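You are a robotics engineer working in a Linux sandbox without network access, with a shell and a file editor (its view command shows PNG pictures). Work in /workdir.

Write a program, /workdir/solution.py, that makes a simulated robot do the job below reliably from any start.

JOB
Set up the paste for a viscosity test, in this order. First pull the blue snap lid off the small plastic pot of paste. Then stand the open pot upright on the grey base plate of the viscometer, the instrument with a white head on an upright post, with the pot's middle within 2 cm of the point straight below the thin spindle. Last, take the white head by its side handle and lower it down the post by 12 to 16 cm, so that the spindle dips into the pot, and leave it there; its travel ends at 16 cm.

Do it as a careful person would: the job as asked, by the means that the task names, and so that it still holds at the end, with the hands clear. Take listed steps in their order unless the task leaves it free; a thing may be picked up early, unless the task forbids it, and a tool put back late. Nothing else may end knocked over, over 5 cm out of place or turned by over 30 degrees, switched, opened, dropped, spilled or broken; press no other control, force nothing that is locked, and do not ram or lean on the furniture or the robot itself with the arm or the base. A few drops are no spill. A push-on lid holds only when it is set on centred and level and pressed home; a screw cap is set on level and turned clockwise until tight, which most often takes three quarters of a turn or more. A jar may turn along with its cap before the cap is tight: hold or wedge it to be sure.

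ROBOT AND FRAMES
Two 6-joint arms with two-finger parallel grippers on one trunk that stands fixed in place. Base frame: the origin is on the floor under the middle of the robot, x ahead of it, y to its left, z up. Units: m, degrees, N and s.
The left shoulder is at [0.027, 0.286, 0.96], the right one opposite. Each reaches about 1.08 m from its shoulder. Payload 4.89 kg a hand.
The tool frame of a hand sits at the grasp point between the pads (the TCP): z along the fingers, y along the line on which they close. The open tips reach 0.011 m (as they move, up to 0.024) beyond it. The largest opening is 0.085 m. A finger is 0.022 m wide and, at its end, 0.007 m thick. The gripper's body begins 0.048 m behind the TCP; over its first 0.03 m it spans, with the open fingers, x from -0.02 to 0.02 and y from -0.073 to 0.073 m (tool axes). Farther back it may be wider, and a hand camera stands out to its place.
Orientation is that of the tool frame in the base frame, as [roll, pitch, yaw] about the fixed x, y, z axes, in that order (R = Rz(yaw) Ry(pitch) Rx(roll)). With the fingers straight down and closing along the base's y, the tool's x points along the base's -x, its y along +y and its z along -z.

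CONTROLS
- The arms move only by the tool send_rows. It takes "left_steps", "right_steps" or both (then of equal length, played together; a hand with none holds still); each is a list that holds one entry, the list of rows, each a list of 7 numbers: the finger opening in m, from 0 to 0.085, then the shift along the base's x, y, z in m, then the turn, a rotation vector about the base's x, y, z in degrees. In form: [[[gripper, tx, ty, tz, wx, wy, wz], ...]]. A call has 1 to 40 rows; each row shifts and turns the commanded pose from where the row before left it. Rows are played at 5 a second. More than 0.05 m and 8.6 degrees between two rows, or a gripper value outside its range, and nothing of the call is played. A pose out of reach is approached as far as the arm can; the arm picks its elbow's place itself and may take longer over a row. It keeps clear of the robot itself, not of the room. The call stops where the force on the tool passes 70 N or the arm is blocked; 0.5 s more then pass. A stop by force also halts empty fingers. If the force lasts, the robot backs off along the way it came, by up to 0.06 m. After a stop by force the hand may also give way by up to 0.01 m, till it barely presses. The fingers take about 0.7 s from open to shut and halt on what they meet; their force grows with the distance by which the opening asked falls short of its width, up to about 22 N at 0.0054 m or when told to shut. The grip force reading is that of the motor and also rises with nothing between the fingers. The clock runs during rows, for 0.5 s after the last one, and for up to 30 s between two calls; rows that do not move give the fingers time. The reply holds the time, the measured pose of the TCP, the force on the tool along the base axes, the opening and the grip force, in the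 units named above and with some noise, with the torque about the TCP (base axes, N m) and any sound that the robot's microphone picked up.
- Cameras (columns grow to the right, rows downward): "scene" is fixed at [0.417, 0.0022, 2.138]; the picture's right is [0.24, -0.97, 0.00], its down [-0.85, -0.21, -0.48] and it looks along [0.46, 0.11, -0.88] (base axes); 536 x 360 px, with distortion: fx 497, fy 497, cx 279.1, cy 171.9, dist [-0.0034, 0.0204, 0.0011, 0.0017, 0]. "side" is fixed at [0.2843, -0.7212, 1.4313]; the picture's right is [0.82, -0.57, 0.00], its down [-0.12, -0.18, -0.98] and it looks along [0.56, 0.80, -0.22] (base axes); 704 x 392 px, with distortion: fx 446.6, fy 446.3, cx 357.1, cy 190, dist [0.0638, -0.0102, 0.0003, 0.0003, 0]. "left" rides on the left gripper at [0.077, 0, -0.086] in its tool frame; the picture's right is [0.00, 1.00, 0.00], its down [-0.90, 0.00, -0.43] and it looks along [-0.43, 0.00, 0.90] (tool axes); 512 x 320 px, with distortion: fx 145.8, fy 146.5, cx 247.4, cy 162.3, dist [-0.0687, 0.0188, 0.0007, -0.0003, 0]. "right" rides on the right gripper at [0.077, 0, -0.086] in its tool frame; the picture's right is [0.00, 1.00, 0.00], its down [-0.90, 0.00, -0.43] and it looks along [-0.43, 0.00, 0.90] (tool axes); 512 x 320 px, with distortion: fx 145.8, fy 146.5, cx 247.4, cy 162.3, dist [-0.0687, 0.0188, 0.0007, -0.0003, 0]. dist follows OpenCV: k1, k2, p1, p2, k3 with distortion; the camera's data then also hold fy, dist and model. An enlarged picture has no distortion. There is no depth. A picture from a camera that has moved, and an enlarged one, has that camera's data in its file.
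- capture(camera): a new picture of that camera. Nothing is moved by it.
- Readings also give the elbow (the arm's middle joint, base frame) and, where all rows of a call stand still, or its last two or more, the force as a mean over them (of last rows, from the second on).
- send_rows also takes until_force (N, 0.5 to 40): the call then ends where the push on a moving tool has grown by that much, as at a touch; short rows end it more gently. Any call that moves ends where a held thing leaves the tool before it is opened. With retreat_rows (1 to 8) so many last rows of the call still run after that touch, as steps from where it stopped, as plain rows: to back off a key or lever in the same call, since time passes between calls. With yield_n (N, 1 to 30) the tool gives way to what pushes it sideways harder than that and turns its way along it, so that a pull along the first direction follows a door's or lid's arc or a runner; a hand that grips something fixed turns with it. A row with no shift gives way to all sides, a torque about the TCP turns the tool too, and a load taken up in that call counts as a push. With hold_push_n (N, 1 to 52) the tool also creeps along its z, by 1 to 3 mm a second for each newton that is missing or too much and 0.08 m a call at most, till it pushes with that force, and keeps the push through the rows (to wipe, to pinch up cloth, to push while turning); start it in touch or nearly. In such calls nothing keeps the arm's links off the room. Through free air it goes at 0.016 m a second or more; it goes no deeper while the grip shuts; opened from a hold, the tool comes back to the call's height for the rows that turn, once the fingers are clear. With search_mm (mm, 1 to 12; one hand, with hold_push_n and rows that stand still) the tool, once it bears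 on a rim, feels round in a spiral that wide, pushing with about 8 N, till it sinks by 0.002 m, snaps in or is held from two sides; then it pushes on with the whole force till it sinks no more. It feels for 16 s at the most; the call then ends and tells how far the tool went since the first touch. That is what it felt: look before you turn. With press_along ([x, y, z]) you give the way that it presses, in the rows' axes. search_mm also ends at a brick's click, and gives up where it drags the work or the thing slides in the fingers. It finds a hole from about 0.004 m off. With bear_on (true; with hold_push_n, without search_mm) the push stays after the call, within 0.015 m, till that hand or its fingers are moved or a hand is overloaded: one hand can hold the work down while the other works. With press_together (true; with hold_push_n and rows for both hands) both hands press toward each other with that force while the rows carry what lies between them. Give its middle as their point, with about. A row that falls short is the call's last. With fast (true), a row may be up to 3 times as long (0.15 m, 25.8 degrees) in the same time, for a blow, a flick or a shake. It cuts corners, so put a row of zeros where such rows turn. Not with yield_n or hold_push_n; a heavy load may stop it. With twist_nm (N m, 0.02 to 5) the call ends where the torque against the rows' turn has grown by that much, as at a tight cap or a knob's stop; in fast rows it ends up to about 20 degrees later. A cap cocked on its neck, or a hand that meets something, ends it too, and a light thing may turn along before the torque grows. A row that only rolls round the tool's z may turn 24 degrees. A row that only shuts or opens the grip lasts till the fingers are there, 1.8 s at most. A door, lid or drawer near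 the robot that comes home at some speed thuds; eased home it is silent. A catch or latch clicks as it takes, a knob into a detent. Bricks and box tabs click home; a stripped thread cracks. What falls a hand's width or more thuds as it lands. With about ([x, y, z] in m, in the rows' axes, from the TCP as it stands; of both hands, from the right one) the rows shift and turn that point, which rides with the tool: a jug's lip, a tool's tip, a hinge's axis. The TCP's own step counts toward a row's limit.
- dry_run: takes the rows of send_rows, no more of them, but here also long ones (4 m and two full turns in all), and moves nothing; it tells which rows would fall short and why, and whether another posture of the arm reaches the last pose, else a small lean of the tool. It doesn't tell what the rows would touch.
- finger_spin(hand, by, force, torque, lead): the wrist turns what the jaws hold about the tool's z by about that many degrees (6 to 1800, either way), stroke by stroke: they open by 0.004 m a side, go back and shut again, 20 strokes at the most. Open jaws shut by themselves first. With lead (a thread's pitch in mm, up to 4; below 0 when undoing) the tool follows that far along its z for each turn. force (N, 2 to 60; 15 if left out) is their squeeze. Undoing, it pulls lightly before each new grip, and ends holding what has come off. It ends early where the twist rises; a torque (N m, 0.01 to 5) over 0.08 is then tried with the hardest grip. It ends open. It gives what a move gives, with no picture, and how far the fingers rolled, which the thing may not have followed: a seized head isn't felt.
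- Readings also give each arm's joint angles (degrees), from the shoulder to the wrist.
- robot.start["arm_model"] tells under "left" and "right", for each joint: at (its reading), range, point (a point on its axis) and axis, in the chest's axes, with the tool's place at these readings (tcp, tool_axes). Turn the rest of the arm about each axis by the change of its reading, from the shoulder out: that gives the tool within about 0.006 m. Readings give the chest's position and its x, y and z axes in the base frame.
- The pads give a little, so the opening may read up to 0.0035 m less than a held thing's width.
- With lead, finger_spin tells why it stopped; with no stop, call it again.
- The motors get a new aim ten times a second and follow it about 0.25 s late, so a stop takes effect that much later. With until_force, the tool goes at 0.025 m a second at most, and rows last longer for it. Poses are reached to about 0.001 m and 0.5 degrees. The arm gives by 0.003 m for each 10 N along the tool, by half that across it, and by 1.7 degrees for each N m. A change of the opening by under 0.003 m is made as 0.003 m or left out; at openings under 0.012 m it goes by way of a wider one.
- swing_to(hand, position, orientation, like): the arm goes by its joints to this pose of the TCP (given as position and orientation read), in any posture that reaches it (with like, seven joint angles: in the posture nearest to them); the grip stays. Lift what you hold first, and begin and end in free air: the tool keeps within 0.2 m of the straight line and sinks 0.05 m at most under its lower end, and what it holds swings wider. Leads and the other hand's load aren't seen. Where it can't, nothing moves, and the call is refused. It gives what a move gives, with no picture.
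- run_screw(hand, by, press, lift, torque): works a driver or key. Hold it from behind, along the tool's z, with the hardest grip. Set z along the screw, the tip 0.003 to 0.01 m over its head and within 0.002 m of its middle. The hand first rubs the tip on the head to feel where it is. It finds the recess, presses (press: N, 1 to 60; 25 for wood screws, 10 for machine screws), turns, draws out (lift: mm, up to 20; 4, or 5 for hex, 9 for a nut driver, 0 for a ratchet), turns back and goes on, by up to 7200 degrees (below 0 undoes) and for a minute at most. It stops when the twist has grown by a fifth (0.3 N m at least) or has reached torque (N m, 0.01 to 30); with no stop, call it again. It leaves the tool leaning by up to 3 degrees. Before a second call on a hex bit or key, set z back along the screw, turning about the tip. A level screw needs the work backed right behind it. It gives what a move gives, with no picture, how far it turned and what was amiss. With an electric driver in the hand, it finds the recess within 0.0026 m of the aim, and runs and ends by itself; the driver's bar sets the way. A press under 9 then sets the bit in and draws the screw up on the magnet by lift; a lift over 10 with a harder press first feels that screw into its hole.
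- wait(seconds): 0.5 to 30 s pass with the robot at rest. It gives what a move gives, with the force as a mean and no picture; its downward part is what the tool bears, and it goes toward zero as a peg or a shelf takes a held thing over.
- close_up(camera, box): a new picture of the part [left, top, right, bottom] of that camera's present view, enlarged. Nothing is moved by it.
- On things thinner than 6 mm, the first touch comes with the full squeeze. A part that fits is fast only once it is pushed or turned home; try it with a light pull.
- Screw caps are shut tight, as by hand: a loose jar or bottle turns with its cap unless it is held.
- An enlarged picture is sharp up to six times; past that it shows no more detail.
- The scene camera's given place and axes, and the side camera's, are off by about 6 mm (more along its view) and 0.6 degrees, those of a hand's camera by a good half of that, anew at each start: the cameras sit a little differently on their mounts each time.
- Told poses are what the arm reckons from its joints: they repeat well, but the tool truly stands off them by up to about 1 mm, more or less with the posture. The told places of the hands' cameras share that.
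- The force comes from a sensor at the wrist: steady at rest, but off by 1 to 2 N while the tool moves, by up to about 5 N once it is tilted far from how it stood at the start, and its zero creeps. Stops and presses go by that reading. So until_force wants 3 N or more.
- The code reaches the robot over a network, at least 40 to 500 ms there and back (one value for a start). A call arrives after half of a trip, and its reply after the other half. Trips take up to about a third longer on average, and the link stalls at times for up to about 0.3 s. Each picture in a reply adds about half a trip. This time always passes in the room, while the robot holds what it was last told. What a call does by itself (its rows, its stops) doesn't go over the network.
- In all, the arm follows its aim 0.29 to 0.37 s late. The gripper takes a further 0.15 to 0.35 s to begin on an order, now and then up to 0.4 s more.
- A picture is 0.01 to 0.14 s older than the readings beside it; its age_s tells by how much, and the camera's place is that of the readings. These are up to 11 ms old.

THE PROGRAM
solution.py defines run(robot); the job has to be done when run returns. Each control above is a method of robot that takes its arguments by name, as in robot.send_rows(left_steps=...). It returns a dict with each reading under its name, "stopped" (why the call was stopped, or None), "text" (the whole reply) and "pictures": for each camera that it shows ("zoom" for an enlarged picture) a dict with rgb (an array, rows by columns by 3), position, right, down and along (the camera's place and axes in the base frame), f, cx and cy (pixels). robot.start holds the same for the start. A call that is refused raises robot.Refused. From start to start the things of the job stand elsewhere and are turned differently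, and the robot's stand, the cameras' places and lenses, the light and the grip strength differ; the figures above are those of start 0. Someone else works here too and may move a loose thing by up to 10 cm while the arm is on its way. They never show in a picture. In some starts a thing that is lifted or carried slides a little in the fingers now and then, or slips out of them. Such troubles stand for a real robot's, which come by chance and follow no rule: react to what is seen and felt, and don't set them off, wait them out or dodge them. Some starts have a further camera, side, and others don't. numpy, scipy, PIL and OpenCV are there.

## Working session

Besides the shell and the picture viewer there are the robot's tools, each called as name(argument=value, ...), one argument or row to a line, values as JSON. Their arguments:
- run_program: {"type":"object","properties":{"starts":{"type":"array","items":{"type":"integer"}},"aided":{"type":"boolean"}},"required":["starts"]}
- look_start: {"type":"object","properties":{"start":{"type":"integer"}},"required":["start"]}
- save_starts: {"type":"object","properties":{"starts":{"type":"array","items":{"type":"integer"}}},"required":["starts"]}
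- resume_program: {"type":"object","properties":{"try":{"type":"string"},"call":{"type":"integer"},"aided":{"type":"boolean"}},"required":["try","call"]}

Start 0 reads:
time_s: 0.0
left_position: [0.3211, 0.2176, 1.3995]
left_orientation: [-180.0, -0.1, 180.0]
left_force: [0.0, 0.0, 0.0]
left_wrist_torque: [0.0, 0.0, 0.0]
left_finger_gap: 0.0852
left_gripper_force: 0.1
left_joint angles: [13.8, -11.7, 0.0, 59.0, 47.3, 90.0, 13.8]
left_elbow: [-0.0248, 0.434, 1.376]
right_position: [0.3731, -0.1066, 1.3999]
right_orientation: [180.0, 0.0, -180.0]
right_force: [0.0, 0.0, 0.0]
right_wrist_torque: [0.0, 0.0, 0.0]
right_finger_gap: 0.0852
right_gripper_force: 0.0
right_joint angles: [27.4, 3.6, 0.0, 45.3, 48.9, 90.0, 27.4]
right_elbow: [0.0801, -0.4019, 1.3839]
chest position: [0.0, 0.0, 0.9599]
chest axes: [[1.0, -0.0004, 0.0], [0.0004, 1.0, 0.0], [0.0, 0.0, 1.0]]
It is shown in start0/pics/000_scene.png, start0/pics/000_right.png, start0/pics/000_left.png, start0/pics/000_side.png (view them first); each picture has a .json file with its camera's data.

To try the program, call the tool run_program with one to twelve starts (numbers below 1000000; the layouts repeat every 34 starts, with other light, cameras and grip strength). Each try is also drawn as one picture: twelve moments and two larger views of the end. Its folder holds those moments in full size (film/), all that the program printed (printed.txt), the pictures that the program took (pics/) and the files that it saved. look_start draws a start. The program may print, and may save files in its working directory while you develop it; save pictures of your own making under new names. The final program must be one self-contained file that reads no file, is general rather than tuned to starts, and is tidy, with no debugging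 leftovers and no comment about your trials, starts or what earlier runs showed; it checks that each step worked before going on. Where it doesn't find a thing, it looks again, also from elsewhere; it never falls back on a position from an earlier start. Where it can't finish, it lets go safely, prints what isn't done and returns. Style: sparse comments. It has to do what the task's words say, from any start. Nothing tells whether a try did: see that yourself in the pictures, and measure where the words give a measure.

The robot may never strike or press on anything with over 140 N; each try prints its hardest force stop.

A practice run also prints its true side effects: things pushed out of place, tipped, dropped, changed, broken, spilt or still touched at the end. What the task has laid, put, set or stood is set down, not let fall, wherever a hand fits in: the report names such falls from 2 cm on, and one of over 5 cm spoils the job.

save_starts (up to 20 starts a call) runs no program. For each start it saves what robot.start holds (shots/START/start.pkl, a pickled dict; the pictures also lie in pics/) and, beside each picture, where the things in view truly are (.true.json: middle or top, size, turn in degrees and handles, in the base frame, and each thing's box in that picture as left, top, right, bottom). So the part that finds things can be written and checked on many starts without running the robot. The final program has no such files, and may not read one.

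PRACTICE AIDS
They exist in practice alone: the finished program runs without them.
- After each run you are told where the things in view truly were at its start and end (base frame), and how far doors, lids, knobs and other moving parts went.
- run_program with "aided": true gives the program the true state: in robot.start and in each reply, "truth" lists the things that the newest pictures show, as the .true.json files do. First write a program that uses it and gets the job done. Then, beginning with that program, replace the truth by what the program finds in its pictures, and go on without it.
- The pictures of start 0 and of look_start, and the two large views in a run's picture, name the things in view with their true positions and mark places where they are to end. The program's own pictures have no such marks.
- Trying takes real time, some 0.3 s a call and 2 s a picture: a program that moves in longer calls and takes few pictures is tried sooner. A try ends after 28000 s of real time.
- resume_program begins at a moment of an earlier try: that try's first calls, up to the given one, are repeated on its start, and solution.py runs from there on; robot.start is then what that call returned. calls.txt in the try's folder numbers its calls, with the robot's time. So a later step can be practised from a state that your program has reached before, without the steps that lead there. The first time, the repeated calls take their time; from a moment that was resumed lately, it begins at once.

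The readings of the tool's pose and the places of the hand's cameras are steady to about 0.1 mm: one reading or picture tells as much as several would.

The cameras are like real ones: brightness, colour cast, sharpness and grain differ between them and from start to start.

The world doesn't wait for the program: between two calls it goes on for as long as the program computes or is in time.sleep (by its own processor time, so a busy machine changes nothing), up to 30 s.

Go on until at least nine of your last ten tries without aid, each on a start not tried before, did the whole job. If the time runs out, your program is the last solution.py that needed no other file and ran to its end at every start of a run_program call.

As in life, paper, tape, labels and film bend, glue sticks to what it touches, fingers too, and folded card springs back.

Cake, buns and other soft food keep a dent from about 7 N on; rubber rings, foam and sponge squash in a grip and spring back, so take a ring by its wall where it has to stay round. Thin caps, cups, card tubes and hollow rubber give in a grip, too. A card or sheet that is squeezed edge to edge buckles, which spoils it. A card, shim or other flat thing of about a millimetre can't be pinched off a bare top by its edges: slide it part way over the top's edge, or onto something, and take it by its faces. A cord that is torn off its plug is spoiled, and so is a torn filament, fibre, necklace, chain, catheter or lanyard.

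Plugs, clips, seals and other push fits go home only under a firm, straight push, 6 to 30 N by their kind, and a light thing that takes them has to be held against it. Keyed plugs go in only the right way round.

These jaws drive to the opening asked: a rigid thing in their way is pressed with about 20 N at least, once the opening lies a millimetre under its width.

```bash
cd /workdir; ls -laR . | head -50; for f in start0/pics/*.json; do echo $f; cat $f; echo; done; nproc; python3 -c "import cv2, scipy, numpy, sys; print(cv2.__version__, scipy.__version__, numpy.__version__, sys.version)"; pip list 2>/dev/null
```

```text
.:
total 16
drwxr-xr-x  4 agent agent 4096 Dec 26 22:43 .
drwxr-xr-x 22 root  root  4096 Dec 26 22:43 ..
drwxr-xr-x  2 agent agent 4096 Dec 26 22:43 pics
drwxr-xr-x  3 agent agent 4096 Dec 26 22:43 start0

./pics:
total 8
drwxr-xr-x 2 agent agent 4096 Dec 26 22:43 .
drwxr-xr-x 4 agent agent 4096 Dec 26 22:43 ..

./start0:
total 12
drwxr-xr-x 3 agent agent 4096 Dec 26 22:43 .
drwxr-xr-x 4 agent agent 4096 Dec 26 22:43 ..
drwxr-xr-x 2 agent agent 4096 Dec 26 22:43 pics

./start0/pics:
total 1144
drwxr-xr-x 2 agent agent   4096 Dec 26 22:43 .
drwxr-xr-x 3 agent agent   4096 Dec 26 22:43 ..
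-rw-r--r-- 1 agent agent    273 Jan  1  1970 000_left.json
-rw-r--r-- 1 agent agent 202594 Jan  1  1970 000_left.png
-rw-r--r-- 1 agent agent    274 Jan  1  1970 000_right.json
-rw-r--r-- 1 agent agent 250656 Jan  1  1970 000_right.png
-rw-r--r-- 1 agent agent    272 Jan  1  1970 000_scene.json
-rw-r--r-- 1 agent agent 284100 Jan  1  1970 000_scene.png
-rw-r--r-- 1 agent agent    275 Jan  1  1970 000_side.json
-rw-r--r-- 1 agent agent 398531 Jan  1  1970 000_side.png
start0/pics/000_left.json
{"position": [0.2448, 0.2173, 1.4852], "right": [-0.0011, 1.0, -0.0002], "down": [0.9039, 0.001, 0.4279], "along": [0.4279, 0.0002, -0.9039], "f": 145.8, "cx": 247.4, "cy": 162.3, "fy": 146.5, "dist": [-0.0687, 0.0188, 0.0007, -0.0003, 0], "model": "radial", "age_s": 0.02}
start0/pics/000_right.json
{"position": [0.2966, -0.1059, 1.487], "right": [-0.0016, 1.0, 0.0005], "down": [0.9032, 0.0012, 0.4293], "along": [0.4293, 0.0011, -0.9032], "f": 145.8, "cx": 247.4, "cy": 162.3, "fy": 146.5, "dist": [-0.0687, 0.0188, 0.0007, -0.0003, 0], "model": "radial", "age_s": 0.028}
start0/pics/000_scene.json
{"position": [0.417, 0.0022, 2.138], "right": [0.238, -0.9713, 0.0], "down": [-0.8532, -0.209, -0.4779], "along": [0.4642, 0.1137, -0.8784], "f": 497.0, "cx": 279.1, "cy": 171.9, "fy": 497.0, "dist": [-0.0034, 0.0204, 0.0011, 0.0017, 0], "model": "radial", "age_s": 0.033}
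start0/pics/000_side.json
{"position": [0.2843, -0.7212, 1.4313], "right": [0.8223, -0.5691, 0.0], "down": [-0.124, -0.1792, -0.976], "along": [0.5554, 0.8025, -0.2179], "f": 446.6, "cx": 357.1, "cy": 190.0, "fy": 446.3, "dist": [0.0638, -0.0102, 0.0003, 0.0003, 0], "model": "radial", "age_s": 0.023}
2
4.12.0 1.16.1 2.3.5 3.13.15 (main, Aug  5 2026, 12:25:43) [GCC 15.3.0]
```

View /workdir/start0/pics/000_scene.png

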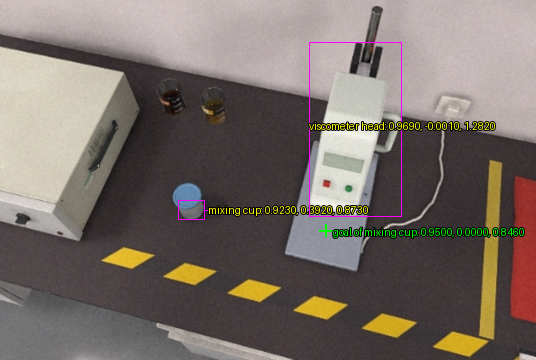

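View /workdir/start0/pics/000_right.png

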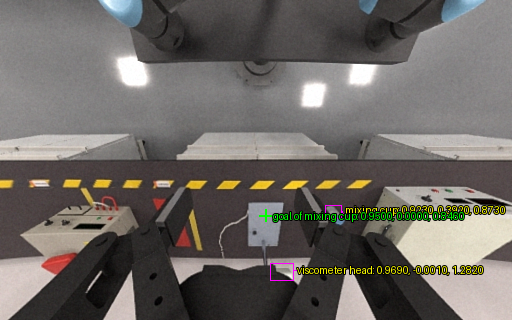

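View /workdir/start0/pics/000_left.png

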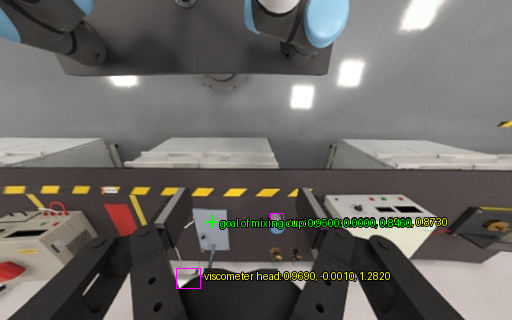

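View /workdir/start0/pics/000_side.png

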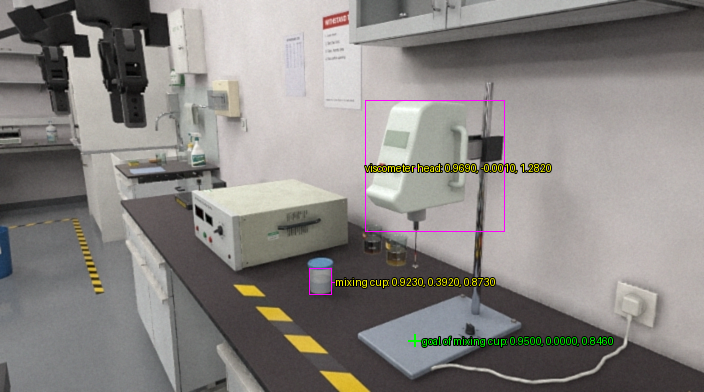

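save_starts(
  starts=[0,1,2,3,4,5,6,7,8,9,10,11,12,13,14,15,16,17,18,19],
)

```text
shots/0: start.pkl, pics/000_scene.true.json, pics/000_right.true.json, pics/000_left.true.json, pics/000_side.true.json
shots/1: start.pkl, pics/000_scene.true.json, pics/000_right.true.json, pics/000_left.true.json, pics/000_side.true.json
shots/2: start.pkl, pics/000_scene.true.json, pics/000_right.true.json, pics/000_left.true.json, pics/000_side.true.json
shots/3: start.pkl, pics/000_scene.true.json, pics/000_right.true.json, pics/000_left.true.json, pics/000_side.true.json
shots/4: start.pkl, pics/000_scene.true.json, pics/000_right.true.json, pics/000_left.true.json, pics/000_side.true.json
shots/5: start.pkl, pics/000_scene.true.json, pics/000_right.true.json, pics/000_left.true.json, pics/000_side.true.json
shots/6: start.pkl, pics/000_scene.true.json, pics/000_right.true.json, pics/000_left.true.json, pics/000_side.true.json
shots/7: start.pkl, pics/000_scene.true.json, pics/000_right.true.json, pics/000_left.true.json, pics/000_side.true.json
shots/8: start.pkl, pics/000_scene.true.json, pics/000_right.true.json, pics/000_left.true.json, pics/000_side.true.json
shots/9: start.pkl, pics/000_scene.true.json, pics/000_right.true.json, pics/000_left.true.json, pics/000_side.true.json
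shots/10: start.pkl, pics/000_scene.true.json, pics/000_right.true.json, pics/000_left.true.json, pics/000_side.true.json
shots/11: start.pkl, pics/000_scene.true.json, pics/000_right.true.json, pics/000_left.true.json, pics/000_side.true.json
shots/12: start.pkl, pics/000_scene.true.json, pics/000_right.true.json, pics/000_left.true.json, pics/000_side.true.json
shots/13: start.pkl, pics/000_scene.true.json, pics/000_right.true.json, pics/000_left.true.json, pics/000_side.true.json
shots/14: start.pkl, pics/000_scene.true.json, pics/000_right.true.json, pics/000_left.true.json, pics/000_side.true.json
shots/15: start.pkl, pics/000_scene.true.json, pics/000_right.true.json, pics/000_left.true.json, pics/000_side.true.json
shots/16: start.pkl, pics/000_scene.true.json, pics/000_right.true.json, pics/000_left.true.json, pics/000_side.true.json
shots/17: start.pkl, pics/000_scene.true.json, pics/000_right.true.json, pics/000_left.true.json, pics/000_side.true.json
shots/18: start.pkl, pics/000_scene.true.json, pics/000_right.true.json, pics/000_left.true.json, pics/000_side.true.json
shots/19: start.pkl, pics/000_scene.true.json, pics/000_right.true.json, pics/000_left.true.json, pics/000_side.true.json
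```

```bash
cd /workdir; ls shots/0 shots/0/pics; cat shots/0/pics/*.true.json; python3 -c "
import pickle
s=pickle.load(open('shots/0/start.pkl','rb'))
for k,v in s.items():
    if k=='pictures':
        for c,p in v.items(): print(c,{a:(b if a!='rgb' else b.shape) for a,b in p.items()})
    else: print(k,':',v)
"
```

```text
shots/0:
pics
start.pkl

shots/0/pics:
000_left.json
000_left.png
000_left.true.json
000_right.json
000_right.png
000_right.true.json
000_scene.json
000_scene.png
000_scene.true.json
000_side.json
000_side.png
000_side.true.json
{"time_s": 0.0, "things": [{"name": "mixing cup", "centre": [0.923, 0.392, 0.873], "size": [0.07, 0.07, 0.085], "yaw": 132.0, "tilt": 0, "foot_top_z": [0.83, 0.915], "box": [270, 213, 283, 226]}, {"name": "viscometer base", "top": [0.95, 0.0, 0.846], "size": [0.04, 0.04], "yaw": -90.0}, {"name": "viscometer head", "centre": [0.969, -0.001, 1.282], "handles": [[1.0, -0.085, 1.29]], "moves": "slides", "axis": [0.0, 0.0, -1.0], "now": 0.0, "shut_open": [0.0, 0.16], "box": [176, 268, 200, 288]}]}{"time_s": 0.0, "things": [{"name": "mixing cup", "centre": [0.923, 0.392, 0.873], "size": [0.07, 0.07, 0.085], "yaw": 132.0, "tilt": 0, "foot_top_z": [0.83, 0.915], "box": [325, 205, 341, 218]}, {"name": "viscometer base", "top": [0.95, 0.0, 0.846], "size": [0.04, 0.04], "yaw": -90.0}, {"name": "viscometer head", "centre": [0.969, -0.001, 1.282], "handles": [[1.0, -0.085, 1.29]], "moves": "slides", "axis": [0.0, 0.0, -1.0], "now": 0.0, "shut_open": [0.0, 0.16], "box": [270, 263, 293, 280]}]}{"time_s": 0.0, "things": [{"name": "mixing cup", "centre": [0.923, 0.392, 0.873], "size": [0.07, 0.07, 0.085], "yaw": 132.0, "tilt": 0, "foot_top_z": [0.83, 0.915], "box": [178, 200, 204, 219]}, {"name": "viscometer base", "top": [0.95, 0.0, 0.846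], "size": [0.04, 0.04], "yaw": -90.0}, {"name": "viscometer head", "centre": [0.969, -0.001, 1.282], "handles": [[1.0, -0.085, 1.29]], "moves": "slides", "axis": [0.0, 0.0, -1.0], "now": 0.0, "shut_open": [0.0, 0.16], "box": [309, 42, 401, 216]}]}{"time_s": 0.0, "things": [{"name": "mixing cup", "centre": [0.923, 0.392, 0.873], "size": [0.07, 0.07, 0.085], "yaw": 132.0, "tilt": 0, "foot_top_z": [0.83, 0.915], "box": [309, 268, 331, 294]}, {"name": "viscometer base", "top": [0.95, 0.0, 0.846], "size": [0.04, 0.04], "yaw": -90.0}, {"name": "viscometer head", "centre": [0.969, -0.001, 1.282], "handles": [[1.0, -0.085, 1.29]], "moves": "slides", "axis": [0.0, 0.0, -1.0], "now": 0.0, "shut_open": [0.0, 0.16], "box": [365, 100, 504, 231]}]}stopped : None
text : time_s: 0.0
left_position: [0.3211, 0.2176, 1.3995]
left_orientation: [-180.0, -0.1, 180.0]
left_force: [0.0, 0.0, 0.0]
left_wrist_torque: [0.0, 0.0, 0.0]
left_finger_gap: 0.0852
left_gripper_force: 0.1
left_joint angles: [13.8, -11.7, 0.0, 59.0, 47.3, 90.0, 13.8]
left_elbow: [-0.0248, 0.434, 1.376]
right_position: [0.3731, -0.1066, 1.3999]
right_orientation: [180.0, 0.0, -180.0]
right_force: [0.0, 0.0, 0.0]
right_wrist_torque: [0.0, 0.0, 0.0]
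right_finger_gap: 0.0852
right_gripper_force: 0.0
right_joint angles: [27.4, 3.6, 0.0, 45.3, 48.9, 90.0, 27.4]
right_elbow: [0.0801, -0.4019, 1.3839]
chest position: [0.0, 0.0, 0.9599]
chest axes: [[1.0, -0.0004, 0.0], [0.0004, 1.0, 0.0], [0.0, 0.0, 1.0]]
time_s : 0.0
left_position : [0.3211, 0.2176, 1.3995]
left_orientation : [-180.0, -0.1, 180.0]
left_force : [0.0, 0.0, 0.0]
left_wrist_torque : [0.0, 0.0, 0.0]
left_finger_gap : 0.0852
left_gripper_force : 0.1
left_joint angles : [13.8, -11.7, 0.0, 59.0, 47.3, 90.0, 13.8]
left_elbow : [-0.0248, 0.434, 1.376]
right_position : [0.3731, -0.1066, 1.3999]
right_orientation : [180.0, 0.0, -180.0]
right_force : [0.0, 0.0, 0.0]
right_wrist_torque : [0.0, 0.0, 0.0]
right_finger_gap : 0.0852
right_gripper_force : 0.0
right_joint angles : [27.4, 3.6, 0.0, 45.3, 48.9, 90.0, 27.4]
right_elbow : [0.0801, -0.4019, 1.3839]
chest position : [0.0, 0.0, 0.9599]
chest axes : [[1.0, -0.0004, 0.0], [0.0004, 1.0, 0.0], [0.0, 0.0, 1.0]]
scene {'position': array([0.417 , 0.0022, 2.138 ]), 'right': array([ 0.238 , -0.9713,  0.    ]), 'down': array([-0.8532, -0.209 , -0.4779]), 'along': array([ 0.4642,  0.1137, -0.8784]), 'f': 497.0, 'cx': 279.1, 'cy': 171.9, 'fy': 497.0, 'dist': array([-0.0034,  0.0204,  0.0011,  0.0017,  0.    ]), 'model': 'radial', 'age_s': 0.033, 'rgb': (360, 536, 3)}
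right {'position': array([ 0.2966, -0.1059,  1.487 ]), 'right': array([-1.6e-03,  1.0e+00,  5.0e-04]), 'down': array([0.9032, 0.0012, 0.4293]), 'along': array([ 0.4293,  0.0011, -0.9032]), 'f': 145.8, 'cx': 247.4, 'cy': 162.3, 'fy': 146.5, 'dist': array([-0.0687,  0.0188,  0.0007, -0.0003,  0.    ]), 'model': 'radial', 'age_s': 0.028, 'rgb': (320, 512, 3)}
left {'position': array([0.2448, 0.2173, 1.4852]), 'right': array([-1.1e-03,  1.0e+00, -2.0e-04]), 'down': array([0.9039, 0.001 , 0.4279]), 'along': array([ 4.279e-01,  2.000e-04, -9.039e-01]), 'f': 145.8, 'cx': 247.4, 'cy': 162.3, 'fy': 146.5, 'dist': array([-0.0687,  0.0188,  0.0007, -0.0003,  0.    ]), 'model': 'radial', 'age_s': 0.02, 'rgb': (320, 512, 3)}
side {'position': array([ 0.2843, -0.7212,  1.4313]), 'right': array([ 0.8223, -0.5691,  0.    ]), 'down': array([-0.124 , -0.1792, -0.976 ]), 'along': array([ 0.5554,  0.8025, -0.2179]), 'f': 446.6, 'cx': 357.1, 'cy': 190.0, 'fy': 446.3, 'dist': array([ 0.0638, -0.0102,  0.0003,  0.0003,  0.    ]), 'model': 'radial', 'age_s': 0.023, 'rgb': (392, 704, 3)}
arm_model : {'left': {'at': [13.83, -11.7, 0.0, 59.04, 47.28, 89.99, 13.81], 'range': [[-170.0, 170.0], [-95.0, 112.0], [0.0, 0.0], [2.0, 164.0], [-66.0, 273.0], [-170.0, 170.0], [-175.0, 175.0]], 'point': [[0.06, 0.42, 0.0], [0.027, 0.286, 0.0], [0.027, 0.286, 0.0], [-0.0254, 0.4338, 0.4162], [0.2546, 0.3649, 0.6818], [0.2242, 0.2416, 0.6818], [0.3212, 0.2177, 0.5817]], 'axis': [[0.0, 0.0, -1.0], [0.239, 0.971, 0.0], [0.0, 0.0, 0.0], [0.239, 0.971, 0.0], [-0.239, -0.971, 0.0], [0.971, -0.239, -0.0011], [0.0011, -0.0001, 1.0]], 'slides': [False, False, False, False, False, False, False], 'tcp': [0.3211, 0.2177, 0.4396], 'tool_axes': [[-1.0, 0.0004, 0.0011], [0.0004, 1.0, 0.0001], [-0.0011, 0.0001, -1.0]]}, 'right':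 {'at': [27.42, 3.59, 0.0, 45.32, 48.93, 89.97, 27.4], 'range': [[-170.0, 170.0], [-95.0, 112.0], [0.0, 0.0], [2.0, 164.0], [-66.0, 273.0], [-170.0, 170.0], [-175.0, 175.0]], 'point': [[0.06, -0.42, 0.0], [-0.0035, -0.2975, 0.0], [-0.0035, -0.2975, 0.0], [0.0804, -0.4015, 0.4242], [0.3426, -0.2655, 0.6818], [0.2841, -0.1528, 0.6818], [0.3729, -0.1067, 0.5819]], 'axis': [[0.0, 0.0, 1.0], [-0.4604, 0.8877, 0.0], [0.0, 0.0, 0.0], [-0.4604, 0.8877, 0.0], [0.4604, -0.8877, 0.0], [-0.8877, -0.4604, -0.0005], [0.0002, 0.0007, -1.0]], 'slides': [False, False, False, False, False, False, False], 'tcp': [0.373, -0.1066, 0.4398], 'tool_axes': [[-1.0, -0.0002, -0.0002], [-0.0002, 1.0, 0.0007], [0.0002, 0.0007, -1.0]]}}
```

save_starts(
  starts=[20,21,22,23,24,25,26,27,28,29,30,31,32,33,34,35,36,37,38,39],
)

```text
shots/20: start.pkl, pics/000_scene.true.json, pics/000_right.true.json, pics/000_left.true.json, pics/000_side.true.json
shots/21: start.pkl, pics/000_scene.true.json, pics/000_right.true.json, pics/000_left.true.json, pics/000_side.true.json
shots/22: start.pkl, pics/000_scene.true.json, pics/000_right.true.json, pics/000_left.true.json, pics/000_side.true.json
shots/23: start.pkl, pics/000_scene.true.json, pics/000_right.true.json, pics/000_left.true.json, pics/000_side.true.json
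shots/24: start.pkl, pics/000_scene.true.json, pics/000_right.true.json, pics/000_left.true.json, pics/000_side.true.json
shots/25: start.pkl, pics/000_scene.true.json, pics/000_right.true.json, pics/000_left.true.json, pics/000_side.true.json
shots/26: start.pkl, pics/000_scene.true.json, pics/000_right.true.json, pics/000_left.true.json, pics/000_side.true.json
shots/27: start.pkl, pics/000_scene.true.json, pics/000_right.true.json, pics/000_left.true.json, pics/000_side.true.json
shots/28: start.pkl, pics/000_scene.true.json, pics/000_right.true.json, pics/000_left.true.json, pics/000_side.true.json
shots/29: start.pkl, pics/000_scene.true.json, pics/000_right.true.json, pics/000_left.true.json, pics/000_side.true.json
shots/30: start.pkl, pics/000_scene.true.json, pics/000_right.true.json, pics/000_left.true.json, pics/000_side.true.json
shots/31: start.pkl, pics/000_scene.true.json, pics/000_right.true.json, pics/000_left.true.json, pics/000_side.true.json
shots/32: start.pkl, pics/000_scene.true.json, pics/000_right.true.json, pics/000_left.true.json, pics/000_side.true.json
shots/33: start.pkl, pics/000_scene.true.json, pics/000_right.true.json, pics/000_left.true.json, pics/000_side.true.json
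shots/34: start.pkl, pics/000_scene.true.json, pics/000_right.true.json, pics/000_left.true.json, pics/000_side.true.json
shots/35: start.pkl, pics/000_scene.true.json, pics/000_right.true.json, pics/000_left.true.json, pics/000_side.true.json
shots/36: start.pkl, pics/000_scene.true.json, pics/000_right.true.json, pics/000_left.true.json, pics/000_side.true.json
shots/37: start.pkl, pics/000_scene.true.json, pics/000_right.true.json, pics/000_left.true.json, pics/000_side.true.json
shots/38: start.pkl, pics/000_scene.true.json, pics/000_right.true.json, pics/000_left.true.json, pics/000_side.true.json
shots/39: start.pkl, pics/000_scene.true.json, pics/000_right.true.json, pics/000_left.true.json, pics/000_side.true.json
```

```bash
cd /workdir; mkdir -p dev; cat > dev/summ.py <<'E'
import pickle, json, glob, numpy as np
from PIL import Image
for i in range(40):
    s=pickle.load(open(f'shots/{i}/start.pkl','rb'))
    T={}
    for f in glob.glob(f'shots/{i}/pics/*.true.json'):
        for t in json.load(open(f))['things']: T[t['name']]=t
    c=T.get('mixing cup',{}); b=T.get('viscometer base',{}); h=T.get('viscometer head',{})
    print(i, list(s['pictures']).__len__(), 'cup',c.get('centre'),c.get('size'),c.get('foot_top_z'),'base',b.get('top'),b.get('yaw'),'head',h.get('centre'),h.get('handles'),[k for k in T if k not in('mixing cup','viscometer base','viscometer head')], 'chest',s['chest position'])
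for i in range(40):
    s=pickle.load(open(f'shots/{i}/start.pkl','rb'))
    p=s['pictures']['scene']
    print(i,p['position'],p['along'],p['f'],p['rgb'].shape, s['pictures']['left']['f'], s['pictures']['left']['rgb'].shape, s['left_position'],s['right_position'], s['pictures']['side']['position'])
E
python3 dev/summ.py
```

```text
0 4 cup [0.923, 0.392, 0.873] [0.07, 0.07, 0.085] [0.83, 0.915] base [0.95, 0.0, 0.846] -90.0 head [0.969, -0.001, 1.282] [[1.0, -0.085, 1.29]] [] chest [0.0, 0.0, 0.9599]
1 4 cup [0.646, 0.198, 0.873] [0.07, 0.07, 0.085] [0.83, 0.915] base [0.95, 0.0, 0.846] -90.0 head [0.969, -0.001, 1.282] [[1.0, -0.085, 1.29]] [] chest [0.0001, 0.0, 0.9599]
2 4 cup [0.88, 0.23, 0.873] [0.07, 0.07, 0.085] [0.83, 0.915] base [0.95, -0.05, 0.846] -90.0 head [0.969, -0.051, 1.282] [[1.0, -0.135, 1.29]] [] chest [0.0, 0.0001, 0.9601]
3 4 cup [1.003, 0.115, 0.873] [0.07, 0.07, 0.085] [0.83, 0.915] base [0.95, -0.15, 0.846] -90.0 head [0.969, -0.151, 1.282] [[1.0, -0.235, 1.29]] [] chest [0.0001, -0.0001, 0.9599]
4 4 cup [0.687, 0.149, 0.873] [0.07, 0.07, 0.085] [0.83, 0.915] base [0.95, -0.05, 0.846] -90.0 head [0.969, -0.051, 1.282] [[1.0, -0.135, 1.29]] [] chest [-0.0002, 0.0, 0.9599]
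5 4 cup [0.903, 0.275, 0.873] [0.07, 0.07, 0.085] [0.83, 0.915] base [0.95, -0.1, 0.846] -90.0 head [0.969, -0.101, 1.282] [[1.0, -0.185, 1.29]] [] chest [-0.0, 0.0, 0.9601]
6 4 cup [0.776, -0.034, 0.873] [0.07, 0.07, 0.085] [0.83, 0.915] base [0.95, -0.05, 0.846] -90.0 head [0.969, -0.051, 1.282] [[1.0, -0.135, 1.29]] [] chest [0.0, 0.0001, 0.9601]
7 4 cup [0.732, -0.067, 0.873] [0.07, 0.07, 0.085] [0.83, 0.915] base [0.95, -0.05, 0.846] -90.0 head [0.969, -0.051, 1.282] [[1.0, -0.135, 1.29]] [] chest [0.0001, 0.0001, 0.9602]
8 4 cup [0.977, 0.182, 0.873] [0.07, 0.07, 0.085] [0.83, 0.915] base [0.95, 0.0, 0.846] -90.0 head [0.969, -0.001, 1.282] [[1.0, -0.085, 1.29]] [] chest [-0.0, -0.0001, 0.96]
9 4 cup [0.995, 0.1, 0.873] [0.07, 0.07, 0.085] [0.83, 0.915] base [0.95, -0.05, 0.846] -90.0 head [0.969, -0.051, 1.282] [[1.0, -0.135, 1.29]] [] chest [-0.0, -0.0, 0.9599]
10 4 cup [0.675, 0.512, 0.873] [0.07, 0.07, 0.085] [0.83, 0.915] base [0.95, -0.05, 0.846] -90.0 head [0.969, -0.051, 1.282] [[1.0, -0.135, 1.29]] [] chest [0.0001, 0.0001, 0.9601]
11 4 cup [0.652, 0.345, 0.873] [0.07, 0.07, 0.085] [0.83, 0.915] base [0.95, -0.05, 0.846] -90.0 head [0.969, -0.051, 1.282] [[1.0, -0.135, 1.29]] [] chest [-0.0001, -0.0002, 0.96]
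12 4 cup [0.792, 0.127, 0.873] [0.07, 0.07, 0.085] [0.83, 0.915] base [0.95, -0.05, 0.846] -90.0 head [0.969, -0.051, 1.282] [[1.0, -0.135, 1.29]] [] chest [-0.0001, 0.0, 0.9599]
13 4 cup [0.972, 0.291, 0.873] [0.07, 0.07, 0.085] [0.83, 0.915] base [0.95, 0.0, 0.846] -90.0 head [0.969, -0.001, 1.282] [[1.0, -0.085, 1.29]] [] chest [-0.0, -0.0001, 0.9602]
14 4 cup [0.854, 0.262, 0.873] [0.07, 0.07, 0.085] [0.83, 0.915] base [0.95, -0.1, 0.846] -90.0 head [0.969, -0.101, 1.282] [[1.0, -0.185, 1.29]] [] chest [-0.0, 0.0001, 0.9602]
15 4 cup [0.75, -0.002, 0.873] [0.07, 0.07, 0.085] [0.83, 0.915] base [0.95, -0.05, 0.846] -90.0 head [0.969, -0.051, 1.282] [[1.0, -0.135, 1.29]] [] chest [-0.0001, 0.0, 0.9601]
16 4 cup [0.685, 0.347, 0.873] [0.07, 0.07, 0.085] [0.83, 0.915] base [0.95, 0.0, 0.846] -90.0 head [0.969, -0.001, 1.282] [[1.0, -0.085, 1.29]] [] chest [0.0, -0.0, 0.96]
17 4 cup [0.787, 0.151, 0.873] [0.07, 0.07, 0.085] [0.83, 0.915] base [0.95, -0.05, 0.846] -90.0 head [0.969, -0.051, 1.282] [[1.0, -0.135, 1.29]] [] chest [-0.0, -0.0001, 0.9601]
18 4 cup [0.766, 0.301, 0.873] [0.07, 0.07, 0.085] [0.83, 0.915] base [0.95, -0.05, 0.846] -90.0 head [0.969, -0.051, 1.282] [[1.0, -0.135, 1.29]] [] chest [-0.0, -0.0001, 0.9599]
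19 4 cup [0.803, 0.136, 0.873] [0.07, 0.07, 0.085] [0.83, 0.915] base [0.95, 0.0, 0.846] -90.0 head [0.969, -0.001, 1.282] [[1.0, -0.085, 1.29]] [] chest [-0.0001, -0.0001, 0.9602]
20 4 cup [0.889, 0.558, 0.873] [0.07, 0.07, 0.085] [0.83, 0.915] base [0.95, -0.05, 0.846] -90.0 head [0.969, -0.051, 1.282] [[1.0, -0.135, 1.29]] [] chest [-0.0, 0.0001, 0.9601]
21 4 cup [0.635, 0.36, 0.873] [0.07, 0.07, 0.085] [0.83, 0.915] base [0.95, -0.1, 0.846] -90.0 head [0.969, -0.101, 1.282] [[1.0, -0.185, 1.29]] [] chest [-0.0001, 0.0001, 0.96]
22 4 cup [0.727, 0.029, 0.873] [0.07, 0.07, 0.085] [0.83, 0.915] base [0.95, -0.05, 0.846] -90.0 head [0.969, -0.051, 1.282] [[1.0, -0.135, 1.29]] [] chest [-0.0, -0.0, 0.9601]
23 4 cup [0.875, 0.293, 0.873] [0.07, 0.07, 0.085] [0.83, 0.915] base [0.95, -0.05, 0.846] -90.0 head [0.969, -0.051, 1.282] [[1.0, -0.135, 1.29]] [] chest [-0.0001, 0.0001, 0.9599]
24 4 cup [0.71, -0.129, 0.873] [0.07, 0.07, 0.085] [0.83, 0.915] base [0.95, 0.0, 0.846] -90.0 head [0.969, -0.001, 1.282] [[1.0, -0.085, 1.29]] [] chest [-0.0, -0.0, 0.9598]
25 4 cup [1.049, 0.288, 0.873] [0.07, 0.07, 0.085] [0.83, 0.915] base [0.95, -0.1, 0.846] -90.0 head [0.969, -0.101, 1.282] [[1.0, -0.185, 1.29]] [] chest [0.0, 0.0, 0.96]
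26 4 cup [0.859, 0.454, 0.873] [0.07, 0.07, 0.085] [0.83, 0.915] base [0.95, -0.05, 0.846] -90.0 head [0.969, -0.051, 1.282] [[1.0, -0.135, 1.29]] [] chest [-0.0, -0.0, 0.96]
27 4 cup [1.01, 0.229, 0.873] [0.07, 0.07, 0.085] [0.83, 0.915] base [0.95, 0.0, 0.846] -90.0 head [0.969, -0.001, 1.282] [[1.0, -0.085, 1.29]] [] chest [-0.0001, -0.0001, 0.9598]
28 4 cup [0.767, -0.214, 0.873] [0.07, 0.07, 0.085] [0.83, 0.915] base [0.95, -0.1, 0.846] -90.0 head [0.969, -0.101, 1.282] [[1.0, -0.185, 1.29]] [] chest [-0.0, -0.0001, 0.96]
29 4 cup [0.803, 0.163, 0.873] [0.07, 0.07, 0.085] [0.83, 0.915] base [0.95, -0.15, 0.846] -90.0 head [0.969, -0.151, 1.282] [[1.0, -0.235, 1.29]] [] chest [-0.0002, -0.0001, 0.96]
30 4 cup [0.808, 0.144, 0.873] [0.07, 0.07, 0.085] [0.83, 0.915] base [0.95, 0.0, 0.846] -90.0 head [0.969, -0.001, 1.282] [[1.0, -0.085, 1.29]] [] chest [0.0001, 0.0001, 0.9602]
31 4 cup [0.882, 0.159, 0.873] [0.07, 0.07, 0.085] [0.83, 0.915] base [0.95, -0.1, 0.846] -90.0 head [0.969, -0.101, 1.282] [[1.0, -0.185, 1.29]] [] chest [-0.0003, 0.0001, 0.9598]
32 4 cup [0.646, 0.055, 0.873] [0.07, 0.07, 0.085] [0.83, 0.915] base [0.95, -0.1, 0.846] -90.0 head [0.969, -0.101, 1.282] [[1.0, -0.185, 1.29]] [] chest [-0.0, -0.0001, 0.9601]
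33 4 cup [0.869, 0.25, 0.873] [0.07, 0.07, 0.085] [0.83, 0.915] base [0.95, 0.0, 0.846] -90.0 head [0.969, -0.001, 1.282] [[1.0, -0.085, 1.29]] [] chest [0.0001, 0.0002, 0.9602]
34 4 cup [0.923, 0.392, 0.873] [0.07, 0.07, 0.085] [0.83, 0.915] base [0.95, 0.0, 0.846] -90.0 head [0.969, -0.001, 1.282] [[1.0, -0.085, 1.29]] [] chest [0.0001, -0.0, 0.96]
35 4 cup [0.646, 0.198, 0.873] [0.07, 0.07, 0.085] [0.83, 0.915] base [0.95, 0.0, 0.846] -90.0 head [0.969, -0.001, 1.282] [[1.0, -0.085, 1.29]] [] chest [-0.0001, -0.0002, 0.9601]
36 4 cup [0.88, 0.23, 0.873] [0.07, 0.07, 0.085] [0.83, 0.915] base [0.95, -0.05, 0.846] -90.0 head [0.969, -0.051, 1.282] [[1.0, -0.135, 1.29]] [] chest [-0.0002, -0.0, 0.9602]
37 4 cup [1.003, 0.115, 0.873] [0.07, 0.07, 0.085] [0.83, 0.915] base [0.95, -0.15, 0.846] -90.0 head [0.969, -0.151, 1.282] [[1.0, -0.235, 1.29]] [] chest [-0.0001, 0.0001, 0.9599]
38 4 cup [0.687, 0.149, 0.873] [0.07, 0.07, 0.085] [0.83, 0.915] base [0.95, -0.05, 0.846] -90.0 head [0.969, -0.051, 1.282] [[1.0, -0.135, 1.29]] [] chest [0.0002, 0.0001, 0.9601]
39 4 cup [0.903, 0.275, 0.873] [0.07, 0.07, 0.085] [0.83, 0.915] base [0.95, -0.1, 0.846] -90.0 head [0.969, -0.101, 1.282] [[1.0, -0.185, 1.29]] [] chest [0.0, -0.0, 0.96]
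0 [0.417  0.0022 2.138 ] [ 0.4642  0.1137 -0.8784] 497.0 (360, 536, 3) 145.8 (320, 512, 3) [0.3211, 0.2176, 1.3995] [0.3731, -0.1066, 1.3999] [ 0.2843 -0.7212  1.4313]
1 [0.5617 0.0562 2.1288] [ 0.1649 -0.0354 -0.9857] 267.9 (360, 536, 3) 145.8 (320, 512, 3) [0.3389, 0.1889, 1.3997] [0.3638, -0.1363, 1.3995] [ 0.2464 -0.7064  1.5633]
2 [0.3775 0.036  2.1107] [ 0.5108 -0.0294 -0.8592] 472.9 (360, 536, 3) 145.8 (320, 512, 3) [0.3363, 0.1935, 1.4002] [0.3727, -0.1074, 1.3997] [ 0.1697 -0.7482  1.3459]
3 [ 0.6009 -0.3988  2.0635] [ 0.1375  0.3743 -0.9171] 395.5 (360, 536, 3) 145.8 (320, 512, 3) [0.3565, 0.1527, 1.4253] [0.3443, -0.1789, 1.4] [ 0.175  -0.7815  1.4682]
4 [ 0.4521 -0.0323  2.1075] [ 0.3692  0.0311 -0.9288] 365.1 (360, 536, 3) 145.8 (320, 512, 3) [0.3573, 0.1503, 1.4] [0.3615, -0.1415, 1.3999] [ 0.1928 -0.7492  1.4212]
5 [ 0.5589 -0.0819  2.1566] [ 0.3214  0.0937 -0.9423] 497.0 (360, 536, 3) 145.8 (320, 512, 3) [0.3551, 0.156, 1.3997] [0.3514, -0.1665, 1.3996] [ 0.2946 -1.1673  1.5194]
6 [0.4594 0.0387 2.1058] [ 0.3983 -0.1371 -0.907 ] 395.6 (360, 536, 3) 145.8 (320, 512, 3) [0.3553, 0.1554, 1.3999] [0.3367, -0.1932, 1.3997] [ 0.2352 -1.1318  1.6757]
7 [ 0.3145 -0.1091  2.0482] [ 0.5282  0.021  -0.8488] 369.3 (360, 536, 3) 145.8 (320, 512, 3) [0.3795, 0.0813, 1.3998] [0.3447, -0.1773, 1.3998] [ 0.1887 -0.822   1.366 ]
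8 [ 0.446  -0.0264  2.0832] [ 0.4926  0.0598 -0.8682] 497.0 (360, 536, 3) 145.8 (320, 512, 3) [0.3629, 0.1371, 1.4001] [0.3579, -0.1506, 1.4386] [ 0.3782 -0.7889  1.4651]
9 [ 0.4574 -0.2132  2.0624] [ 0.3376  0.3114 -0.8883] 471.1 (360, 536, 3) 145.8 (320, 512, 3) [0.3676, 0.1235, 1.4001] [0.3429, -0.1816, 1.4311] [ 0.3136 -0.7785  1.5466]
10 [ 0.7204 -0.4604  1.9794] [ 0.0119  0.5788 -0.8154] 440.5 (360, 536, 3) 145.8 (320, 512, 3) [0.3447, 0.1785, 1.3997] [0.3825, -0.0663, 1.4] [-0.0631 -1.353   1.6569]
11 [ 0.4806 -0.1891  2.1042] [ 0.2927  0.2845 -0.9129] 458.8 (360, 536, 3) 145.8 (320, 512, 3) [0.3547, 0.1573, 1.4002] [0.3704, -0.1151, 1.3995] [ 0.1601 -0.6774  1.4439]
12 [4.2200e-01 1.5000e-03 2.1024e+00] [ 0.4424 -0.0297 -0.8963] 402.8 (360, 536, 3) 145.8 (320, 512, 3) [0.3507, 0.1656, 1.4367] [0.3641, -0.1346, 1.3995] [ 0.07   -1.0896  1.4708]
13 [0.5159 0.0412 2.1299] [ 0.4161  0.0122 -0.9092] 497.0 (360, 536, 3) 145.8 (320, 512, 3) [0.3504, 0.1666, 1.4] [0.3742, -0.1019, 1.4001] [-0.065  -0.8743  1.5992]
14 [ 0.4181 -0.1722  2.1054] [ 0.4496  0.1956 -0.8715] 497.0 (360, 536, 3) 145.8 (320, 512, 3) [0.3579, 0.1496, 1.4] [0.3699, -0.1171, 1.3998] [-0.1008 -0.8729  1.723 ]
15 [ 0.4679 -0.0328  2.106 ] [ 0.3829 -0.04   -0.9229] 378.7 (360, 536, 3) 145.8 (320, 512, 3) [0.3547, 0.1567, 1.4003] [0.3515, -0.1637, 1.3995] [ 0.3556 -0.8172  1.5294]
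16 [0.4576 0.0636 2.1301] [ 0.356   0.0227 -0.9342] 376.9 (360, 536, 3) 145.8 (320, 512, 3) [0.3517, 0.1641, 1.3999] [0.366, -0.1285, 1.3996] [ 0.3311 -0.7411  1.4244]
17 [ 0.4757 -0.0188  2.1183] [ 0.3888  0.011  -0.9212] 420.0 (360, 536, 3) 145.8 (320, 512, 3) [0.3498, 0.1694, 1.4001] [0.3689, -0.1193, 1.4374] [ 0.185  -0.759   1.3818]
18 [ 0.4059 -0.149   2.1015] [ 0.4451  0.2304 -0.8653] 497.0 (360, 536, 3) 145.8 (320, 512, 3) [0.3371, 0.193, 1.4002] [0.3628, -0.1363, 1.3999] [ 0.2185 -0.6998  1.5391]
19 [ 0.7373 -0.3435  2.0457] [-0.0546  0.4499 -0.8914] 415.3 (360, 536, 3) 145.8 (320, 512, 3) [0.3552, 0.156, 1.3995] [0.3622, -0.1394, 1.432] [-0.0344 -0.9569  1.6073]
20 [0.3039 0.0077 2.1484] [ 0.5236  0.1356 -0.8411] 497.0 (360, 536, 3) 145.8 (320, 512, 3) [0.3247, 0.2128, 1.3997] [0.3706, -0.1146, 1.3996] [ 0.1171 -0.6482  1.4032]
21 [ 0.4724 -0.0715  2.1552] [ 0.3158  0.1368 -0.9389] 497.0 (360, 536, 3) 145.8 (320, 512, 3) [0.3551, 0.1578, 1.4306] [0.3705, -0.116, 1.3998] [ 0.3685 -0.808   1.4595]
22 [ 0.426  -0.2438  2.0734] [ 0.4169  0.2317 -0.8789] 457.5 (360, 536, 3) 145.8 (320, 512, 3) [0.3545, 0.1581, 1.4004] [0.3313, -0.2009, 1.4005] [-0.402  -1.2914  1.5105]
23 [0.5868 0.0162 2.1549] [ 0.3101  0.0233 -0.9504] 497.0 (360, 536, 3) 145.8 (320, 512, 3) [0.3586, 0.1477, 1.3996] [0.3695, -0.1195, 1.3992] [ 0.3715 -0.8036  1.3892]
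24 [ 0.4014 -0.2261  2.0595] [ 0.434   0.169  -0.8849] 363.4 (360, 536, 3) 145.8 (320, 512, 3) [0.3772, 0.0913, 1.3993] [0.3403, -0.1874, 1.3998] [ 0.0476 -0.684   1.4433]
25 [ 0.502  -0.2318  2.1015] [ 0.3917  0.2119 -0.8953] 497.0 (360, 536, 3) 145.8 (320, 512, 3) [0.339, 0.1885, 1.4318] [0.3692, -0.1191, 1.3997] [ 0.5416 -0.8719  1.4023]
26 [ 0.5316 -0.0031  2.175 ] [ 0.3171  0.1049 -0.9426] 497.0 (360, 536, 3) 145.8 (320, 512, 3) [0.3519, 0.1626, 1.3995] [0.3674, -0.1241, 1.4324] [ 0.1624 -0.6825  1.3622]
27 [0.5909 0.0259 2.1159] [ 0.1451  0.0067 -0.9894] 287.9 (360, 536, 3) 145.8 (320, 512, 3) [0.3532, 0.1606, 1.4005] [0.3745, -0.1011, 1.4002] [ 0.0197 -0.9031  1.6395]
28 [ 0.576  -0.4003  2.0668] [ 0.1564  0.3322 -0.9301] 469.6 (360, 536, 3) 145.8 (320, 512, 3) [0.3774, 0.0897, 1.4002] [0.3382, -0.1898, 1.4] [ 0.0479 -1.1892  1.3899]
29 [ 0.4858 -0.2717  2.1124] [ 0.3     0.2783 -0.9124] 462.7 (360, 536, 3) 145.8 (320, 512, 3) [0.3768, 0.0911, 1.4] [0.3371, -0.1911, 1.4004] [ 0.3805 -0.925   1.3758]
30 [ 0.4581 -0.105   2.0962] [ 0.307   0.2353 -0.9222] 474.5 (360, 536, 3) 145.8 (320, 512, 3) [0.3352, 0.1935, 1.4] [0.3538, -0.1576, 1.4001] [ 0.2446 -1.1424  1.5488]
31 [ 0.3119 -0.0595  2.0728] [ 0.5802  0.0431 -0.8133] 497.0 (360, 536, 3) 145.8 (320, 512, 3) [0.3576, 0.1501, 1.4002] [0.3632, -0.1361, 1.3996] [ 0.0222 -1.0808  1.4828]
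32 [ 0.6606 -0.3275  2.0871] [ 0.071   0.3064 -0.9493] 430.9 (360, 536, 3) 145.8 (320, 512, 3) [0.3729, 0.1071, 1.4208] [0.3559, -0.1546, 1.3996] [ 0.0467 -0.7001  1.4111]
33 [0.5749 0.0257 2.133 ] [ 0.1601  0.0127 -0.987 ] 298.1 (360, 536, 3) 145.8 (320, 512, 3) [0.3561, 0.1548, 1.436] [0.3703, -0.1152, 1.3998] [ 0.1026 -0.5919  1.5212]
34 [ 0.4928 -0.0838  2.1272] [ 0.3722  0.1793 -0.9107] 497.0 (360, 536, 3) 145.8 (320, 512, 3) [0.3427, 0.1822, 1.3999] [0.3798, -0.0772, 1.3997] [ 0.3386 -0.746   1.3667]
35 [0.5953 0.0491 2.1283] [ 0.1219 -0.019  -0.9924] 266.7 (360, 536, 3) 145.8 (320, 512, 3) [0.3437, 0.1789, 1.4004] [0.3579, -0.1505, 1.3996] [-0.1417 -1.4102  1.4742]
36 [ 0.5857 -0.0657  2.1404] [ 0.1521  0.123  -0.9807] 443.1 (360, 536, 3) 145.8 (320, 512, 3) [0.3458, 0.1751, 1.4356] [0.3636, -0.1355, 1.4354] [ 0.4601 -0.8591  1.3638]
37 [ 0.4624 -0.2457  2.0838] [ 0.3329  0.2775 -0.9012] 435.4 (360, 536, 3) 145.8 (320, 512, 3) [0.372, 0.1109, 1.4297] [0.3514, -0.1643, 1.3998] [ 0.0552 -0.6417  1.5335]
38 [ 0.4595 -0.0958  2.1043] [ 0.3649  0.1084 -0.9247] 409.0 (360, 536, 3) 145.8 (320, 512, 3) [0.3521, 0.1632, 1.4006] [0.3568, -0.1527, 1.3997] [ 0.218  -1.156   1.4724]
39 [ 0.4387 -0.0675  2.1389] [ 0.4505  0.0902 -0.8882] 497.0 (360, 536, 3) 145.8 (320, 512, 3) [0.3496, 0.1682, 1.3999] [0.3454, -0.1769, 1.4001] [ 0.3908 -0.8277  1.4902]
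```

```bash
cd /workdir; cat > dev/mont.py <<'E'
import pickle, sys, numpy as np, cv2
cam=sys.argv[1]; ids=eval(sys.argv[2]); cols=int(sys.argv[3]); W=int(sys.argv[4]); H=int(W*0.66)
ims=[]
for i in ids:
    s=pickle.load(open(f'shots/{i}/start.pkl','rb'))
    im=s['pictures'][cam]['rgb']; k=min(W/im.shape[1],H/im.shape[0])
    im=cv2.resize(im,None,fx=k,fy=k,interpolation=cv2.INTER_AREA)
    o=np.zeros((H,W,3),np.uint8); o[:im.shape[0],:im.shape[1]]=im[:H,:W]
    cv2.putText(o,str(i),(5,20),0,0.7,(255,0,0),2); ims.append(o)
while len(ims)%cols: ims.append(np.zeros((H,W,3),np.uint8))
M=np.vstack([np.hstack(ims[r:r+cols]) for r in range(0,len(ims),cols)])
cv2.imwrite(sys.argv[5],M[:,:,::-1])
E
python3 dev/mont.py scene "range(0,20)" 4 480 dev/m1.png; python3 dev/mont.py scene "range(20,40)" 4 480 dev/m2.png; python3 dev/mont.py side "range(0,20)" 4 480 dev/m3.png
```

```text
(no output)
```

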